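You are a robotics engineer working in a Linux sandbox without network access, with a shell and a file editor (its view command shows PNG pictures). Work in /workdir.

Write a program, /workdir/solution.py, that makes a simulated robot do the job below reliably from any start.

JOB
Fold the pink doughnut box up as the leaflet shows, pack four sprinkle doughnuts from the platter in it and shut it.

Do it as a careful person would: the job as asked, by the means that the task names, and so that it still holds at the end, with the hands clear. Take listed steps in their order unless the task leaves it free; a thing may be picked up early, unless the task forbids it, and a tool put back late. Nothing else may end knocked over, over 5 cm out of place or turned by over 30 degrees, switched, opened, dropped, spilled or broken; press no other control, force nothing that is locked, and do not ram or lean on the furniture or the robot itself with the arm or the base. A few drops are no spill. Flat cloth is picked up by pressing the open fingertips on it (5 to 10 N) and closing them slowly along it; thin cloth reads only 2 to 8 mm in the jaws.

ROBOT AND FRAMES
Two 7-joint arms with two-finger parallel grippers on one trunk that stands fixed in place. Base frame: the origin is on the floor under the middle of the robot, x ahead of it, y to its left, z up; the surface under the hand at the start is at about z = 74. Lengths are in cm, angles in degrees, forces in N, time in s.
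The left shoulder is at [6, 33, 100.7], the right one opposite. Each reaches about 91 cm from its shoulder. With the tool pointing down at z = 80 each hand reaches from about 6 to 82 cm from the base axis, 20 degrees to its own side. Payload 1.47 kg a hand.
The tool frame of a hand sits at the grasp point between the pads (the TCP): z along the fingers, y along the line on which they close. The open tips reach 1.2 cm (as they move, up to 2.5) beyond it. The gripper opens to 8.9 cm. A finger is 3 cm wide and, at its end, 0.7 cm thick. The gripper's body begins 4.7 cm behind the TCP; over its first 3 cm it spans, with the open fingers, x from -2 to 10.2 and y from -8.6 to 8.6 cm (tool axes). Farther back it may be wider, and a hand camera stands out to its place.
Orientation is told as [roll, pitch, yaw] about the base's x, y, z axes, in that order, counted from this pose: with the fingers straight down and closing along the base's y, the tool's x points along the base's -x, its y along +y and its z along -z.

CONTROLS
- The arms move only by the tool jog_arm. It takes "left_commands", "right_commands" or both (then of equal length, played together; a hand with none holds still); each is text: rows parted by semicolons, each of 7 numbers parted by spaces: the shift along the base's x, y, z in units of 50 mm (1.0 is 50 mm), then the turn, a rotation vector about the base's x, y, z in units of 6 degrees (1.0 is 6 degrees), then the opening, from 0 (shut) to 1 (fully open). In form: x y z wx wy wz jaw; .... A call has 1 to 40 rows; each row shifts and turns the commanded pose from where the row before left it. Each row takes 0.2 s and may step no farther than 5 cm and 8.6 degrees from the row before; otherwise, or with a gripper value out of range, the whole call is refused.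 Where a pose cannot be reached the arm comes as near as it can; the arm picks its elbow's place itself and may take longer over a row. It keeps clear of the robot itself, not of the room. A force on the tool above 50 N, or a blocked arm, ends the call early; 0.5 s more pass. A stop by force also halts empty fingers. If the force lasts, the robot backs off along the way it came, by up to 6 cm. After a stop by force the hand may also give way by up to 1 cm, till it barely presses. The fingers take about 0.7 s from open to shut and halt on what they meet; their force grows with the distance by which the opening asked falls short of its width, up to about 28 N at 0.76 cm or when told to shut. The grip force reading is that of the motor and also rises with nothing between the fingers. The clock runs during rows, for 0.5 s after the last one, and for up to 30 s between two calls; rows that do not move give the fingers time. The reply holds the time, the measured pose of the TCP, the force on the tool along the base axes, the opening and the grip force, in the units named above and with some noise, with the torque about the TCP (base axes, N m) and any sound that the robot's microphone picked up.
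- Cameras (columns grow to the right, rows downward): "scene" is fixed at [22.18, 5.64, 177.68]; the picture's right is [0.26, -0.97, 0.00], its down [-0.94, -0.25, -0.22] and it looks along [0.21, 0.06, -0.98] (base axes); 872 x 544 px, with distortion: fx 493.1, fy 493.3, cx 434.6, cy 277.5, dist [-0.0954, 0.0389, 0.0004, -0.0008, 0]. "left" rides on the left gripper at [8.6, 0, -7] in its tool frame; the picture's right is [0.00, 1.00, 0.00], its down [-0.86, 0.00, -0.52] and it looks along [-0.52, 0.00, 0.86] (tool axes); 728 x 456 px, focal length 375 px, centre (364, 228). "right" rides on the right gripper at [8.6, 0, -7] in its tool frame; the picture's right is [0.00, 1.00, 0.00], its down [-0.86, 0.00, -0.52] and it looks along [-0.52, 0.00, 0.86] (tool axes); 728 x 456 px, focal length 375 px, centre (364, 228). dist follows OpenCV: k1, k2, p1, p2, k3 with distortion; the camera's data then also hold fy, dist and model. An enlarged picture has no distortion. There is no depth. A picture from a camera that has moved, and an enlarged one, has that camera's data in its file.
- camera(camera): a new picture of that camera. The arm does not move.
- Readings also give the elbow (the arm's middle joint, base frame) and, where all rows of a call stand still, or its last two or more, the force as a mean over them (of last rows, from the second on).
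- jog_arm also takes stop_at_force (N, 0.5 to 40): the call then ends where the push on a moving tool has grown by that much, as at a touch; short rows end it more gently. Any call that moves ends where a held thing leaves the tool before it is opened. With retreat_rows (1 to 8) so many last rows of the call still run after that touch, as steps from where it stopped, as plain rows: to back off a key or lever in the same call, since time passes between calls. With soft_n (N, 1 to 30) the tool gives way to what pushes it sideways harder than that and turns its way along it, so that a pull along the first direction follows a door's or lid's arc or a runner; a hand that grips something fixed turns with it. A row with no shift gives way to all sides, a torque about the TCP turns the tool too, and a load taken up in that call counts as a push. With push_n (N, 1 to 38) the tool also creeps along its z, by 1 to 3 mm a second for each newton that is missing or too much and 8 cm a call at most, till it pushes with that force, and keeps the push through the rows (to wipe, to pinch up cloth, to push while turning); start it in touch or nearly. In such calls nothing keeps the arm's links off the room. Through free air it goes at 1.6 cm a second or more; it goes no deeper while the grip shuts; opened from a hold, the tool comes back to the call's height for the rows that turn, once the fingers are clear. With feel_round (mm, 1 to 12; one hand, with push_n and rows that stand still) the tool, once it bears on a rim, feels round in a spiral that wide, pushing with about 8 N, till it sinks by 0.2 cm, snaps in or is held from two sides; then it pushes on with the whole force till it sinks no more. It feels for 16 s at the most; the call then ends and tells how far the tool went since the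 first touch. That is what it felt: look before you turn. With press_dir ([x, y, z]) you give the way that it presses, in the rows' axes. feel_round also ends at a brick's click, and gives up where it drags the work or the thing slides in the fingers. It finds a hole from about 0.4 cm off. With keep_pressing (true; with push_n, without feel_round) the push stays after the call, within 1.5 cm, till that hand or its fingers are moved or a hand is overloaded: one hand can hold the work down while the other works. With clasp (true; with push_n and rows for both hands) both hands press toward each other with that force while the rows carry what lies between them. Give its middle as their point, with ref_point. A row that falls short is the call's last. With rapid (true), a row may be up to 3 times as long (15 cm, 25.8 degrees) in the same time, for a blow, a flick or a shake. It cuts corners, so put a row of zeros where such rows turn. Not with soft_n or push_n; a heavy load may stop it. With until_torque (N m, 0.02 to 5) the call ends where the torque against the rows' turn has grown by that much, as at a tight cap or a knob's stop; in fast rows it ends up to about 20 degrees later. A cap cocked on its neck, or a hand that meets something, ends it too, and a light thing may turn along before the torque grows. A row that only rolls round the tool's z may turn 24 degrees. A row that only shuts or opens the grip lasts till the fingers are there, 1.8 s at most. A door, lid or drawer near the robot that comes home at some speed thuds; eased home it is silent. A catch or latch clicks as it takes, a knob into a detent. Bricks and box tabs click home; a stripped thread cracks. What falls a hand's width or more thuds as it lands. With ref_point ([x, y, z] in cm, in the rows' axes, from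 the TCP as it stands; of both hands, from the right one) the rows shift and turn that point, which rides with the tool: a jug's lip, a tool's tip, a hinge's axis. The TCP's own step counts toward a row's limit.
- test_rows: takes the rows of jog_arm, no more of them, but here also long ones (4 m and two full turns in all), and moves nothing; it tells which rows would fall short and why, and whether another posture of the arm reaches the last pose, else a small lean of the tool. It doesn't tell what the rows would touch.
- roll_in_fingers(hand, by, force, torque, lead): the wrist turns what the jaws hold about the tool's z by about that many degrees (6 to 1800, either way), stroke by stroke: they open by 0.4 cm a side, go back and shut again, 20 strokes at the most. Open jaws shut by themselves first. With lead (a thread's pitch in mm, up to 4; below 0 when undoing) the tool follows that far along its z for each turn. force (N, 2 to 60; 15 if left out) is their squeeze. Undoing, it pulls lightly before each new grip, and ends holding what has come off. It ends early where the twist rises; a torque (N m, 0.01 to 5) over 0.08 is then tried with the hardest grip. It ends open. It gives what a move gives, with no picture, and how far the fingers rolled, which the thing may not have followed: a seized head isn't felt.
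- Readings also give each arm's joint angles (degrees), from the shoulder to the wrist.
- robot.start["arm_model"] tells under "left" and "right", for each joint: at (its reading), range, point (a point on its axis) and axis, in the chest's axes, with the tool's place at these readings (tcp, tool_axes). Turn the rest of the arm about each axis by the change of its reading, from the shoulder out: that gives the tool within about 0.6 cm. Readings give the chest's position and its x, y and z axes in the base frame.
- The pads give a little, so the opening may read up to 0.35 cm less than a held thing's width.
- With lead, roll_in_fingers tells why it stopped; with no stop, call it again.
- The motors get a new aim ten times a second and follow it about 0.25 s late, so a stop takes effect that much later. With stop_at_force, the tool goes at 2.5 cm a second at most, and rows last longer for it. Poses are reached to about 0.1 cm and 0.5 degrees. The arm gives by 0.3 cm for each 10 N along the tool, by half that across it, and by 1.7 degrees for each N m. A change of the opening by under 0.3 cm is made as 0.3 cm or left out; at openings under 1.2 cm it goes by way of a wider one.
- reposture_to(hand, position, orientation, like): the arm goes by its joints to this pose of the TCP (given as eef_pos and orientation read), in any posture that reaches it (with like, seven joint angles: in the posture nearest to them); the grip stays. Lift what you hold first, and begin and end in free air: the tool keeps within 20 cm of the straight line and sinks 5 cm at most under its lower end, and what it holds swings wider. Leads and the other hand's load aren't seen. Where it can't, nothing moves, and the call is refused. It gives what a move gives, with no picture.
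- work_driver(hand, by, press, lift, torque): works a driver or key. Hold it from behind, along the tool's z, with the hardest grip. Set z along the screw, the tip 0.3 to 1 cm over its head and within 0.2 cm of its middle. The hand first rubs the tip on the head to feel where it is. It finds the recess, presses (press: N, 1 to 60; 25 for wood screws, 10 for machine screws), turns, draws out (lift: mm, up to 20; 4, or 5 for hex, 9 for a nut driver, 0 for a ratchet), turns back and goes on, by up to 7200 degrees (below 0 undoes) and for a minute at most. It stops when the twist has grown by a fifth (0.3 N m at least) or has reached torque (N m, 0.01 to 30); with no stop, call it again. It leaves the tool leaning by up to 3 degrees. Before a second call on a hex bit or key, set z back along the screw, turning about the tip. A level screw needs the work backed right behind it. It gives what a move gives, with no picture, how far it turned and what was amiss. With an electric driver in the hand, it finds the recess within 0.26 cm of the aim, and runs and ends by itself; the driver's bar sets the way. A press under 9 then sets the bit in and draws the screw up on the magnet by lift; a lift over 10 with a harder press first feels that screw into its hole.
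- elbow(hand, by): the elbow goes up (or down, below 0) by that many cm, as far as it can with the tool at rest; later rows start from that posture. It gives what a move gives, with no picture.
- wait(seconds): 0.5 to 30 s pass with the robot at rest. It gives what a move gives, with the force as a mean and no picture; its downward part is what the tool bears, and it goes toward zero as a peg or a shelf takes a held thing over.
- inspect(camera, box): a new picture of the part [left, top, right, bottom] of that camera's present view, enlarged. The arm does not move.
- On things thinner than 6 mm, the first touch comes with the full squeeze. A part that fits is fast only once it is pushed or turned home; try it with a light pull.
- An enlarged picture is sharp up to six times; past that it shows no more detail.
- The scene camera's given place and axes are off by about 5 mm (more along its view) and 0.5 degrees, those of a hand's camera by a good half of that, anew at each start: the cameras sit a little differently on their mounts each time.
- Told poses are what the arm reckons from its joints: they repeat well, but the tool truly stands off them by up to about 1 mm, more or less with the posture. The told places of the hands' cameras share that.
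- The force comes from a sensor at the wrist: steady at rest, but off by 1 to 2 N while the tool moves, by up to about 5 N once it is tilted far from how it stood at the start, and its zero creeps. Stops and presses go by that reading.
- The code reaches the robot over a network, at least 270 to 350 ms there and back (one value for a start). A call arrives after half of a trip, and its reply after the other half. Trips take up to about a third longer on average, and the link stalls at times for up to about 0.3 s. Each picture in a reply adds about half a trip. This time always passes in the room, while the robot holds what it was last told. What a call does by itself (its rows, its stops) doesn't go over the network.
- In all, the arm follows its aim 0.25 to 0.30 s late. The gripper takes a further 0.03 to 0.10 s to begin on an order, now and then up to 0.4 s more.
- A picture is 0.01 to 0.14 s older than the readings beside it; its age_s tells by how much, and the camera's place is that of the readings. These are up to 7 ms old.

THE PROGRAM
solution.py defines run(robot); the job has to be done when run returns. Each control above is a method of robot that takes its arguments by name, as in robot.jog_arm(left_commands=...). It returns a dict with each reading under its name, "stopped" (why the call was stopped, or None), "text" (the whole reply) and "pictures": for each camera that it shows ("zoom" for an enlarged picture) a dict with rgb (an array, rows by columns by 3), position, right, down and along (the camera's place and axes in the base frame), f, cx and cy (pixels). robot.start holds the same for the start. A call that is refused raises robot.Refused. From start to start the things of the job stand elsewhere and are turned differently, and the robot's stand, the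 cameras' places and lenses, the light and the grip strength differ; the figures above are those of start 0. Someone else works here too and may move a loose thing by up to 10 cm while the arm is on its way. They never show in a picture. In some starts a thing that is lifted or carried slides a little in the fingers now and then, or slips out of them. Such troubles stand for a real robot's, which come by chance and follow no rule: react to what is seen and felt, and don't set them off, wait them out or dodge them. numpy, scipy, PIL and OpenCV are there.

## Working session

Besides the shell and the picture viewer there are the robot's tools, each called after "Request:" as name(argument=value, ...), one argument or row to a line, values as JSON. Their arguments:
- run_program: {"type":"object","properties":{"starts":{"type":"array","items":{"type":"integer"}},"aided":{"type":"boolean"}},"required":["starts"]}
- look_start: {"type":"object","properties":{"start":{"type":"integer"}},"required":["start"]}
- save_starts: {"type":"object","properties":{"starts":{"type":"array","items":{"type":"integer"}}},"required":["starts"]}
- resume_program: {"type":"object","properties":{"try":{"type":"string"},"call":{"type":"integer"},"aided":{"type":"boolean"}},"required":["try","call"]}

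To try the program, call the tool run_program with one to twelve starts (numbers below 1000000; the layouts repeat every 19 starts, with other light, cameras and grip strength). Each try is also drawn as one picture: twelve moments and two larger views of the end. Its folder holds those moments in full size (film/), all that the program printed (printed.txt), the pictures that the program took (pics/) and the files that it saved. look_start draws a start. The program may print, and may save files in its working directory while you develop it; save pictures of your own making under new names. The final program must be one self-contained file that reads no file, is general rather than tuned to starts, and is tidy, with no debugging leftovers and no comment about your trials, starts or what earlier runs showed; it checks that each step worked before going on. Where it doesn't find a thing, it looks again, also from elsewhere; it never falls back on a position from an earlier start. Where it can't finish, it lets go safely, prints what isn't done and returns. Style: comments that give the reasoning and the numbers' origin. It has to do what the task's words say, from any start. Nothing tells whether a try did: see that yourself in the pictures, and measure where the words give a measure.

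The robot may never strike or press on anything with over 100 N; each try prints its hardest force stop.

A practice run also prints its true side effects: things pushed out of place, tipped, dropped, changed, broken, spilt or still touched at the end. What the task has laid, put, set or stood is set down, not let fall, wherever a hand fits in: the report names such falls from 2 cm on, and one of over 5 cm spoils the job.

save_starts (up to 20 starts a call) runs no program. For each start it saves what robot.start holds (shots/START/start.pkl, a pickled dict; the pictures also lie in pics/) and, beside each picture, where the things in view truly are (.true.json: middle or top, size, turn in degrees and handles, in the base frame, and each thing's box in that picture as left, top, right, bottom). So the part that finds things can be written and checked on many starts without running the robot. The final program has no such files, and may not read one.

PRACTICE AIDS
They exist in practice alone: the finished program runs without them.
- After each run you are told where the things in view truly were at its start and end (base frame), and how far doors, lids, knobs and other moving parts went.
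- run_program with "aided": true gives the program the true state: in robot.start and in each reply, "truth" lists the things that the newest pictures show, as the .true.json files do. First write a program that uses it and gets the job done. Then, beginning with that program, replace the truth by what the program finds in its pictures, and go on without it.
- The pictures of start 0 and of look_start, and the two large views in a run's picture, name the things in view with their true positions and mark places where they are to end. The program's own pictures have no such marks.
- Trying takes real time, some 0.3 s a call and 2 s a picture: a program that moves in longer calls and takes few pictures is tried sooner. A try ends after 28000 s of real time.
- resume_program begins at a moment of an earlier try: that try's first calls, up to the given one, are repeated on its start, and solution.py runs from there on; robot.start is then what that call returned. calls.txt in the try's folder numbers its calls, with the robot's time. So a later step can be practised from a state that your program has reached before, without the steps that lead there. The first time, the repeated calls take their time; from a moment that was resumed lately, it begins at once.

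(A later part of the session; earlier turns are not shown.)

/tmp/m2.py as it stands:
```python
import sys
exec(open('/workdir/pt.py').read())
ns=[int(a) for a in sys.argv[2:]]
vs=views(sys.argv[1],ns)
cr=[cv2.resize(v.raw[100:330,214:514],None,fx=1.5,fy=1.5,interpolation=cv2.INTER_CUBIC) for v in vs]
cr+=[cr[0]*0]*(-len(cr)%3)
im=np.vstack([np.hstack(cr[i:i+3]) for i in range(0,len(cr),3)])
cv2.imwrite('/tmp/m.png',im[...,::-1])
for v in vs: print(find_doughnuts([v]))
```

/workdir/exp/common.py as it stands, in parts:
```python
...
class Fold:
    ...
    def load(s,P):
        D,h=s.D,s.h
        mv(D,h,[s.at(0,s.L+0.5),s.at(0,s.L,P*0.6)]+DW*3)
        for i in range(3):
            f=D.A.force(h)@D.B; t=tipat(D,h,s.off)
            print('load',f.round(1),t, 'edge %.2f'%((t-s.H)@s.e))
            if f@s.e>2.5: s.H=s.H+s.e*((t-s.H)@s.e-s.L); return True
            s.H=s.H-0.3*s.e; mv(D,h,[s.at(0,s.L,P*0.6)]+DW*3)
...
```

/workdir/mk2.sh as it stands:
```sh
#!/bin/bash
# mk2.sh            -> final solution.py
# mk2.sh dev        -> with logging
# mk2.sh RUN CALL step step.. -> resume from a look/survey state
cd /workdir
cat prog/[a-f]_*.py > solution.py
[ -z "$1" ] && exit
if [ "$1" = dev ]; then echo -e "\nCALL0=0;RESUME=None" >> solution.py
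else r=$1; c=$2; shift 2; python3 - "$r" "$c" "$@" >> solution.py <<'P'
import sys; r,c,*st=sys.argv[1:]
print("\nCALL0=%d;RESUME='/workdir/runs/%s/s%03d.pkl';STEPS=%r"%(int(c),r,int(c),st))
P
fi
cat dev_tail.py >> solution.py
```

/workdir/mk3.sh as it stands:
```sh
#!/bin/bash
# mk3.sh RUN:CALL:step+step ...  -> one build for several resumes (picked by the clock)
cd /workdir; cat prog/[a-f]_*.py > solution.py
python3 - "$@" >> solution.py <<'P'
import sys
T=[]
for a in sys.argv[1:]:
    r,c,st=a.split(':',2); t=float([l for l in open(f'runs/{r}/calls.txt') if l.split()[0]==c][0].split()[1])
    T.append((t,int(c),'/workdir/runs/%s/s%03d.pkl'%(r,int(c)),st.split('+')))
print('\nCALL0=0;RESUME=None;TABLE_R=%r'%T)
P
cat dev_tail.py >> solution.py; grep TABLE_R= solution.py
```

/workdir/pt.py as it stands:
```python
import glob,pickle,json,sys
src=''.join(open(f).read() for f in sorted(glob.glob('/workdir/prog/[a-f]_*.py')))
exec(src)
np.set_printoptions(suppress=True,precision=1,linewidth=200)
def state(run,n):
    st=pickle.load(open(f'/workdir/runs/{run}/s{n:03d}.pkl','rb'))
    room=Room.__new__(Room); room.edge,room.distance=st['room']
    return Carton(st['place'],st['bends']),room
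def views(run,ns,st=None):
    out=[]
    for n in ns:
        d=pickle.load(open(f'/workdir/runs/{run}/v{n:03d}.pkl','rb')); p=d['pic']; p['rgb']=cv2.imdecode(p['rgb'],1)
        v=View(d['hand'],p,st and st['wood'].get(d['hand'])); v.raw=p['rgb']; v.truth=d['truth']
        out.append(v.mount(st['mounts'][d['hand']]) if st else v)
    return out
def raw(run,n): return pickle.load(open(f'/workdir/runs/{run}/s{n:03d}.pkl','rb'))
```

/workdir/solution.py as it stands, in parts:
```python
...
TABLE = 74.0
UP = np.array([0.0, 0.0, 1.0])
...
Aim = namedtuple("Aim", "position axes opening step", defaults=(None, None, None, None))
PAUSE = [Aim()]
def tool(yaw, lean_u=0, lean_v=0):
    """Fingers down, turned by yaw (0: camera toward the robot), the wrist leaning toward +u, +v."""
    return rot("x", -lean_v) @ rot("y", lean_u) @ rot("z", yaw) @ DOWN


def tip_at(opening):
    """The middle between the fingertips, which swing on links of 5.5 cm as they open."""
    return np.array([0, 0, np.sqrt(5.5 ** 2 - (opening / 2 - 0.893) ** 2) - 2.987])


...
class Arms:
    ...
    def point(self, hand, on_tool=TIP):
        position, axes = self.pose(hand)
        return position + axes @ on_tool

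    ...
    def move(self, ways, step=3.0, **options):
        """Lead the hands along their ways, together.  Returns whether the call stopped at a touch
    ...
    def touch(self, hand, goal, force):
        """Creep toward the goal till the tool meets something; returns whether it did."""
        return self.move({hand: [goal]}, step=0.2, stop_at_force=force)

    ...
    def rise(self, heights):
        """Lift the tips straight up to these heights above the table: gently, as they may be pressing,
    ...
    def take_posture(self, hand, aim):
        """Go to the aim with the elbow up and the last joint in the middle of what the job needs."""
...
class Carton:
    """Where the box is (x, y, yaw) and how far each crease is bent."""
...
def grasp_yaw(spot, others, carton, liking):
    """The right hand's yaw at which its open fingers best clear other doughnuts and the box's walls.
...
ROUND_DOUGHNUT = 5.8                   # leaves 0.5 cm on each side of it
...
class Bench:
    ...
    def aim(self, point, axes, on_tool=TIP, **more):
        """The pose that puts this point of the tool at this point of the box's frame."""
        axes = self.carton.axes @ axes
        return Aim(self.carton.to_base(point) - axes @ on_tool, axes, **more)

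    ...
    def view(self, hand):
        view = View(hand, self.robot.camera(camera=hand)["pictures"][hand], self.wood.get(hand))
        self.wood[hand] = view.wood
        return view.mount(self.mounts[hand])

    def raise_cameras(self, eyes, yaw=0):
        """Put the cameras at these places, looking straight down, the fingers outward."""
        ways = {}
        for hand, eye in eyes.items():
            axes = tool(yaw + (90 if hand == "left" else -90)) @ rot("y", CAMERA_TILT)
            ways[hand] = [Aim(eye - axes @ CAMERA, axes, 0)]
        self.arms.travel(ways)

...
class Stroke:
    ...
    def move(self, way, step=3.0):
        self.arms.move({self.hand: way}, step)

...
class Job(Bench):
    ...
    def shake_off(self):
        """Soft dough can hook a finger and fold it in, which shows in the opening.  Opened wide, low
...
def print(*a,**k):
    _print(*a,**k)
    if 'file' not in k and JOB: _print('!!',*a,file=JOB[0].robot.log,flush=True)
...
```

View /tmp/m.png

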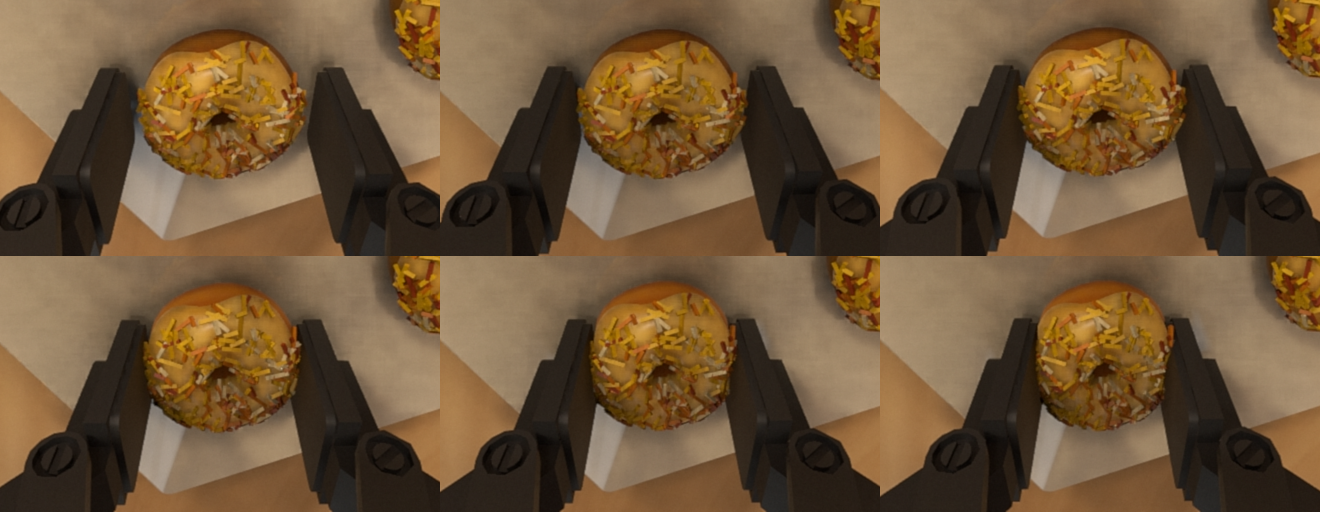

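```bash
cd /workdir && cat > probe2.py <<'E'

def pr(self,plan):
    p,axes=self.arms.aim['right']; base0=p+axes@tip_at(ROUND_DOUGHNUT)
    for dz,dy,dx,ws,pause in plan:
        d=[c for c in self.robot.dn if c[1]<-28]
        base=base0+dz*UP+dy*axes[:,1]+dx*axes[:,0]
        if d: base[:2]+=np.subtract(d[0][:2],(49.6,-30.8))
        def over(w): return Aim(base-axes@tip_at(w),axes,w)
        t0=self.arms.reply['clock']
        way=[over(5.8)]+PAUSE*2
        for w in ws: way+=[over(w)]+PAUSE*pause
        self.arms.move({'right':way+PAUSE*3}); r=self.arms.reply; v=self.view('right')
        print((dz,dy,dx,len(ws),pause),self.robot.n,'w',r['right_gripper_width'],'g',r['right_finger_force'],'F',np.round(r['right_contact_force']@axes,1),'z %.2f'%(self.arms.point('right',tip_at(r['right_gripper_width']))[2]-TABLE),'t%.1f'%(r['clock']-t0),[c for c in self.robot.dn if c[1]<-28])
        if r['right_gripper_width']>4.15: return
        self.arms.move({'right':[over(5.8)]+PAUSE*4}); self.view('right')
Job.pr=pr
FAST=(5.2,4.6,3.9)
E
./mk3.sh '081_start5:422:pr([(0,dy,0,FAST,0) for dy in (0,.1,-.1,.2,-.2,.3,-.3,0,.1,-.1,.2,-.2,.3,-.3)])' && cat probe2.py >> solution.py
```

```text
CALL0=0;RESUME=None;TABLE_R=[(1060.2, 422, '/workdir/runs/081_start5/s422.pkl', ['pr([(0,dy,0,FAST,0) for dy in (0,.1,-.1,.2,-.2,.3,-.3,0,.1,-.1,.2,-.2,.3,-.3)])'])]
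```

Request:
resume_program(
  try="081_start5",
  call=422,
  aided=true,
)

```text
start 5: the program ran to its end; ended at 1145 s after 56 calls; force stops 0; side effects: none; picture: runs/083_start5/film.png
truly, at the start (base frame, cm): pink doughnut box middle [44.6, 11.7, 74.1], turned 23.0 degrees; sprinkle doughnut middle [50.2, -19.8, 75.7], turned -107.0 degrees; pink doughnut box inside top [44.5, 11.8, 74.3], turned 23.0 degrees; sprinkle doughnut middle [49.6, -30.8, 75.7], turned 43.0 degrees; sprinkle doughnut middle [44.4, -25.0, 75.7], turned -177.0 degrees; sprinkle doughnut middle [55.4, -25.4, 75.7], turned 113.0 degrees; platter middle [49.9, -25.2, 74.9], turned 43.0 degrees; pink doughnut box front wall middle [48.8, 1.8, 74.1], turned to -0.0 degrees (shut 90.0, open 0.0); pink doughnut box wall top middle [49.9, -0.9, 74.1], turned to -0.0 degrees (shut 90.0, open 0.0); pink doughnut box left side middle [35.2, 7.7, 74.1], turned to -0.0 degrees (shut 90.0, open 0.0); pink doughnut box left front ear middle [39.4, -2.2, 74.1], turned to -0.0 degrees (shut 90.0, open 0.0); pink doughnut box right side middle [54.0, 15.6, 74.1], turned to -0.0 degrees (shut 90.0, open 0.0); pink doughnut box inner wall middle [51.0, -3.5, 74.1], turned to 0.0 degrees (shut 90.0, open 0.0); pink doughnut box right front ear middle [58.2, 5.7, 74.1], turned to -0.0 degrees (shut 90.0, open 0.0); pink doughnut box back wall middle [40.4, 21.5, 74.1], turned to -0.0 degrees (shut 90.0, open 0.0); pink doughnut box left back ear middle [31.0, 17.5, 74.1], turned to 0.0 degrees (shut 90.0, open 0.0)
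truly, at the end (base frame, cm): pink doughnut box middle [41.5, 17.9, 74.1], turned -3.0 degrees; sprinkle doughnut middle [50.2, -19.8, 75.7], turned -107.0 degrees; pink doughnut box inside top [41.5, 18.1, 74.3], turned -3.0 degrees; sprinkle doughnut middle [51.0, -30.5, 75.9]; sprinkle doughnut middle [44.4, -25.0, 75.7], turned -177.0 degrees; sprinkle doughnut middle [55.4, -25.4, 75.7], turned 113.0 degrees; platter middle [49.9, -25.2, 74.9], turned 43.0 degrees; pink doughnut box lid flap middle [42.7, 42.2, 88.1], turned to 66.9 degrees (shut 90.0, open 0.0); pink doughnut box right lid wing middle [49.5, 35.2, 83.3], turned to 91.9 degrees (shut 90.0, open 0.0); pink doughnut box lid middle [42.4, 36.5, 81.5], turned to 1.4 degrees (shut 90.0, open 0.0); pink doughnut box left lid wing middle [35.3, 36.0, 83.3], turned to 92.5 degrees (shut 90.0, open 0.0); pink doughnut box back wall middle [42.0, 28.2, 75.6], turned to 34.5 degrees (shut 90.0, open 0.0); pink doughnut box right back ear middle [46.7, 25.6, 76.7], turned to 87.0 degrees (shut 90.0, open 0.0); pink doughnut box left back ear middle [37.1, 26.1, 76.7], turned to 87.3 degrees (shut 90.0, open 0.0); pink doughnut box right side middle [49.1, 17.5, 76.7], turned to 90.0 degrees (shut 90.0, open 0.0); pink doughnut box left side middle [33.8, 18.3, 76.7], turned to 89.9 degrees (shut 90.0, open 0.0)
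truly, parts that move: pink doughnut box front wall turns from 90 (shut) to 0 (open) degrees: -0 at the start, -0 to -0 on the way, -0 at the end; pink doughnut box wall top turns from 90 (shut) to 0 (open) degrees: -0 at the start, -0 to -0 on the way, -0 at the end; pink doughnut box left side turns from 90 (shut) to 0 (open) degrees: -0 at the start, -0 to 89.9 on the way, 89.9 at the end; pink doughnut box left front ear turns from 90 (shut) to 0 (open) degrees: -0 at the start, -0 to -0 on the way, -0 at the end; pink doughnut box right side turns from 90 (shut) to 0 (open) degrees: -0 at the start, -0 to 90 on the way, 90 at the end; pink doughnut box inner wall turns from 90 (shut) to 0 (open) degrees: 0 at the start, 0 to 0 on the way, 0 at the end; pink doughnut box right front ear turns from 90 (shut) to 0 (open) degrees: -0 at the start, -0 to -0 on the way, -0 at the end; pink doughnut box back wall turns from 90 (shut) to 0 (open) degrees: -0 at the start, -0 to 34.5 on the way, 34.5 at the end
(0, 0, 0, 3, 0) 424 w 3.72 g 0.9 F [-0.3  0.4  0.3] z 1.22 t3.4 [[49.7, -30.7, 75.9]]
(0, 0.1, 0, 3, 0) 428 w 3.89 g 0.6 F [-0.2  0.3  0. ] z 1.22 t3.7 [[49.8, -30.7, 75.9]]
(0, -0.1, 0, 3, 0) 432 w 3.79 g 1.6 F [-0.3  0.5  0.1] z 1.21 t3.6 [[49.8, -30.7, 75.9]]
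(0, 0.2, 0, 3, 0) 436 w 3.89 g 1.3 F [-0.4  0.3  0.3] z 1.22 t3.6 [[50.2, -30.6, 75.9]]
(0, -0.2, 0, 3, 0) 440 w 3.91 g 0.6 F [-0.4  0.3  0.2] z 1.21 t3.4 [[50.0, -30.7, 75.9]]
(0, 0.3, 0, 3, 0) 444 w 3.84 g 1.3 F [-0.3  0.3  0.3] z 1.26 t3.6 [[50.4, -30.6, 75.9]]
(0, -0.3, 0, 3, 0) 448 w 3.89 g 1.1 F [-0.3  0.4  0.4] z 1.30 t3.6 [[50.2, -30.7, 75.9]]
(0, 0, 0, 3, 0) 452 w 3.89 g 0.7 F [-0.2  0.4  0. ] z 1.18 t3.6 [[50.3, -30.6, 75.8]]
(0, 0.1, 0, 3, 0) 456 w 3.89 g 1.0 F [-0.4  0.5  0.3] z 1.19 t3.7 [[50.5, -30.6, 75.9]]
(0, -0.1, 0, 3, 0) 460 w 3.91 g 0.9 F [-0.4  0.3  0.2] z 1.22 t3.6 [[50.5, -30.6, 75.9]]
(0, 0.2, 0, 3, 0) 464 w 3.84 g 0.9 F [-0.4  0.3  0.1] z 1.20 t3.7 [[50.7, -30.5, 75.9]]
(0, -0.2, 0, 3, 0) 468 w 3.72 g 1.1 F [-0.3  0.3  0.1] z 1.23 t3.9 [[50.7, -30.5, 75.9]]
(0, 0.3, 0, 3, 0) 472 w 3.84 g 0.9 F [-0.2  0.5  0.1] z 1.21 t3.6 [[51.1, -30.4, 75.9]]
(0, -0.3, 0, 3, 0) 476 w 3.91 g 1.4 F [-0.3  0.4  0.1] z 1.20 t3.6 [[51.0, -30.5, 75.9]]
calls 478 real 177 {'NS': 90, 'FS': 90, 'NFE': 0, 'FFE': 0, 'NBE': 87, 'FBE': 87, 'NW': 92, 'FWi': 92, 'TU': 67, 'FW': 0, 'WT': 0, 'IW': 0, 'BW': 34, 'LID': 1}
```

```bash
cd /workdir && python3 - <<'E'
import pickle
for run,n in (('083_start5',424),('083_start5',426),('082_start5',424),('082_start5',428),('082_start5',430),('081_start5',424)):
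    d=pickle.load(open(f'runs/{run}/v{n}.pkl','rb')); print(run,n,d['truth'].get('sprinkle doughnut'))
E
grep -n '^32[5-9]\|^33[0-9]\|^34[0-2]\|^!! pack' runs/078_start9/log.txt | cut -c1-200; python3 /tmp/m2.py 078_start9 327 331 333; grep -n -A12 '^32[3-5] ' runs/070_start22/log.txt | cut -c1-170 | head -14
```

```text
083_start5 424 {'name': 'sprinkle doughnut', 'centre': [55.4, -25.4, 75.7], 'size': [4.7, 4.9, 2.2], 'yaw': 113.0, 'tilt': 0, 'foot_top_z': [74.6, 76.8]}
083_start5 426 {'name': 'sprinkle doughnut', 'centre': [55.4, -25.4, 75.7], 'size': [4.7, 4.9, 2.2], 'yaw': 113.0, 'tilt': 0, 'foot_top_z': [74.6, 76.8]}
082_start5 424 {'name': 'sprinkle doughnut', 'centre': [55.4, -25.4, 75.7], 'size': [4.7, 4.9, 2.2], 'yaw': 113.0, 'tilt': 0, 'foot_top_z': [74.6, 76.8]}
082_start5 428 {'name': 'sprinkle doughnut', 'centre': [55.4, -25.4, 75.7], 'size': [4.7, 4.9, 2.2], 'yaw': 113.0, 'tilt': 0, 'foot_top_z': [74.6, 76.8]}
082_start5 430 {'name': 'sprinkle doughnut', 'centre': [55.4, -25.4, 75.7], 'size': [4.7, 4.9, 2.2], 'yaw': 113.0, 'tilt': 0, 'foot_top_z': [74.6, 76.8]}
081_start5 424 {'name': 'sprinkle doughnut', 'centre': [55.4, -25.4, 75.7], 'size': [4.7, 4.9, 2.2], 'yaw': 113.0, 'tilt': 0, 'foot_top_z': [74.6, 76.8]}
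364:325 view<views_from<loose_doughnuts  
365:326 pick<pack<run r[ 7.6 -24.3  7.1] F[ 0 0 -1] w5.8  
366:327 view<pick<pack  
367:328 pick<pack<run r[ 7.8 -24.9  7.1] F[-0 0 -0] w5.8  
368:329 lower<pick<pack r[ 7.8 -24.8  3.6] F[-0 1 -0] w5.8  
369:330 touch<pick<pack r[ 7.8 -24.8  1.1] F[-0 0 0] w5.8  
370:331 view<pick<pack  
371:332 pick<pack<run r[ 7.9 -24.7  1.1] F[0 1 0] w4.0 g3.2  
372:333 view<pick<pack  
373:334 carry<pack<run r[ 7.9 -24.7  4.1] F[-0 0 -0] w3.8  stopped in row 4 (right hand): the held thing left the tool; the commanded pose is now the measured one
374:335 let_go<carry<pack r[ 8 -24.8  7.2] F[-0 1 0] w5.8  
375:!! packing: stopped in row 4 (right hand): the held thing left the tool; the commanded pose is now the measured one; looking again
376:336 rise<part<look r[ 7.9 -24.9 13.2] F[-0 0 -1] w5.8  
377:337 travel<raise_cameras<views_from l[ 0 22.5 23.5] F[ 0 -0 -1] w0.0 r[ 0 -6.5 15.5] F[ 0 0 -0] w0.0  
378:338 view<views_from<look  
379:339 view<views_from<look  
382:340 travel<part<_shove r[ 0.1 -8 15.4] F[-0 0 -0] w0.0  
383:341 travel<slide<_shove r[ 0 -0 13] F[-0 0 0] w0.0  
384:342 view<make_sure<slide  
[array([ 53.4, -12. ]), array([ 54.2, -22.6])]
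[array([ 53.4, -12.1])]
[]
355:323 lower<pick<pack r[ 5.8 -35.2  3.5] F[ 0 -1 2] w5.8  
356:324 touch<pick<pack r[ 5.8 -35.2  1.1] F[ 0 -1 1] w5.8  
357:325 pick<pack<run r[ 5.8 -35.3  1.1] F[ 0 -1 1] w4.2 g2.0  
358-326 view<pick<pack  
359-327 let_go<pick<pack r[ 5.7 -35.3  4.1] F[ 0 -1 1] w6.1  
360-!! packing: the doughnut does not lie flat between the fingers; looking again
361-328 rise<part<look r[ 5.9 -35.3 13.2] F[ 0 -1 1] w6.1  
362-329 travel<raise_cameras<views_from l[-0 22.6 23.5] F[1 1 0] w0.0 r[ 0.1 -6.5 15.3] F[-0 -0 -0] w3.7 g12.0  
363-330 view<views_from<look  
364-331 view<views_from<look  
365-== 331 look [44.4 14.9  0.6] err[-0.1 -0.1 -0.4]  ag0.94
366-332 travel<raise_cameras<views_from r[ 2.3 -46.2 19.4] F[ 0 -1 0] w3.7 g11.5  
367-333 view<views_from<loose_doughnuts  
368-334 pick<pack<run r[ -1 -38.3  7.1] F[-0 -0 1] w5.8  
```

View /tmp/m.png

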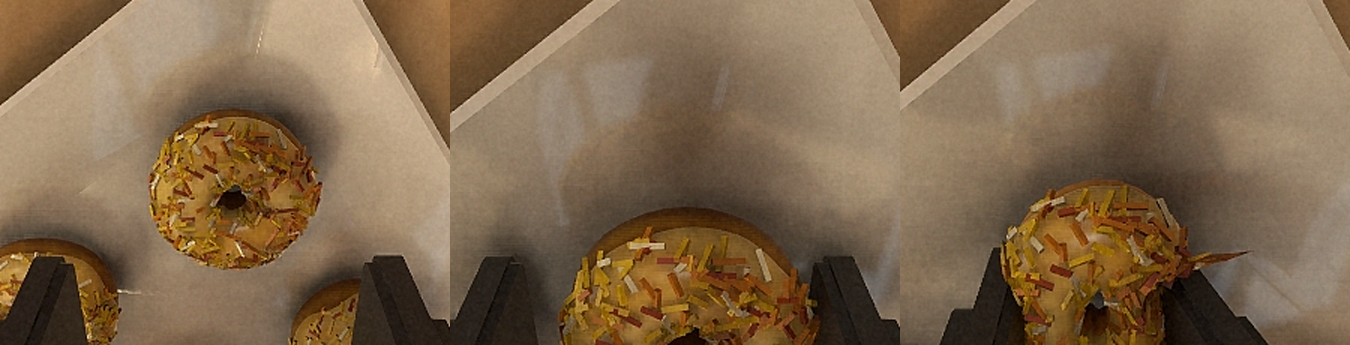

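```bash
cd /workdir && cat > gtest.py <<'E'

import json
def steps(a,b,n): return list(np.linspace(a,b,n+1)[1:])
SCHEMES={ # name: (height over foot, openings, pauses after each)
 'now':(0.65,[5.2,4.6,3.9],0),
 'jump':(0.65,[3.9],0),
 'slow':(0.65,steps(5.8,3.9,6),1),
 'slowdeep':(0.65,steps(5.8,3.2,8),1),
 'jumphigh':(1.0,[3.9],0),
 'jumplight':(0.65,[4.4],0),
}
NC=96
def run(robot):
    j=Job(robot); A=j.arms; rng=np.random.default_rng(int(abs(robot.start['right_eef_pos'][1])*1000))
    homes={hand: Aim(np.array([42, y, 108.0]), tool(0), 0) for hand, y in (("left", 22), ("right", -24))}
    A.move({h:[a] for h,a in homes.items()}); A.take_posture('right',homes['right'])
    def dn(r=None): return [np.array(t['centre']) for t in (r or A.reply).get('truth',[]) if t['name']=='sprinkle doughnut']
    seen=[]
    for eye in ((46,-28,119),(46,-44,119),(46,-12,119)):
        j.raise_cameras({'right':np.array(eye)}); seen=dn(robot.camera(camera='right'))
        if len(seen)==4: break
    home=[s.copy() for s in seen]; c=np.mean(home,0); log=open('g.jsonl','w'); n=0; names=list(SCHEMES); count={}; visit=0; used=set()
    far=Carton((0,200,0))
    while n<NC:
        j.raise_cameras({'right':np.r_[c[:2]-(0,7),TABLE+32]}); seen=dn(robot.camera(camera='right'))
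        good=[s for s in seen if s[2]<75.95 and s[2]>75.6 and np.linalg.norm((s-c)[:2])<7.5]
        if not good: break
        s=good[visit%len(good)]; visit+=1
        axes=tool(grasp_yaw(s[:2],[o[:2] for o in seen if o is not s],far,rng.uniform(-150,0)))
        spot=s[:2]
        def over(h,w): return Aim(np.r_[spot,TABLE+h]-axes@tip_at(w),axes,w)
        try:
            A.move({'right':[over(12,5.8),over(7.2,5.8),over(3.6,5.8)._replace(step=1)]+PAUSE}); low=1.25
            T=A.touch('right',over(low,5.8),2)
            if T: low=A.point('right',tip_at(5.8))[2]-TABLE+0.3
            for k in range(6):
                name=names[rng.integers(len(names))]; h,ws,pause=SCHEMES[name]; h=max(low,0.6+h)
                d=min(dn(),key=lambda d:np.linalg.norm(d[:2]-spot))
                inward=(c-d)[:2]@axes[:2,1]; off=rng.uniform(-.15,.15)-(0.1*np.sign(-inward) if np.linalg.norm((d-c)[:2])>5.8 else 0)
                spot=d[:2]+off*axes[:2,1]
                way=[over(h,5.8)]+PAUSE*2
                for w in ws: way+=[over(h,w)]+PAUSE*pause
                A.move({'right':way+PAUSE*3}); r=A.reply; d1=min(dn(),key=lambda d:np.linalg.norm(d[:2]-spot))
                rec=dict(name=name,first=bool(visit<=4 and k==0),T=T,h=round(h,2),w=r['right_gripper_width'],ask=ws[-1],g=r['right_finger_force'],move=np.round(d1-d,2).tolist())
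                bad=rec['w']>ws[-1]+0.2 or np.linalg.norm(d1-d)>0.6
                if bad or rec['g']>(2.6 if ws[-1]>3.5 else 6): robot.camera(camera='right')
                A.move({'right':[over(h,5.8)]+PAUSE*4}); rec['w2']=A.reply['right_gripper_width']; d2=min(dn(),key=lambda d:np.linalg.norm(d[:2]-spot)); rec['move2']=np.round(d2-d,2).tolist()
                bad=bad or abs(rec['w2']-5.8)>0.15 or np.linalg.norm(d2-d)>0.8
                rec['bad']=bool(bad); print(json.dumps(rec),file=log,flush=True); n+=1
                if bad:
                    count[name]=count.get(name,0)+1
                    A.move({'right':[Aim(A.aim['right'][0]+2*UP,step=.7)]}); j.shake_off(); break
        except Snag as e: print(json.dumps(dict(snag=str(e)[:80])),file=log,flush=True); n+=1
        A.move({'right':[Aim(opening=5.8)]+PAUSE*3}); A.rise({'right':12})
    print(n,count)
E
./mk2.sh && cat gtest.py >> solution.py
```

```text
(no output)
```

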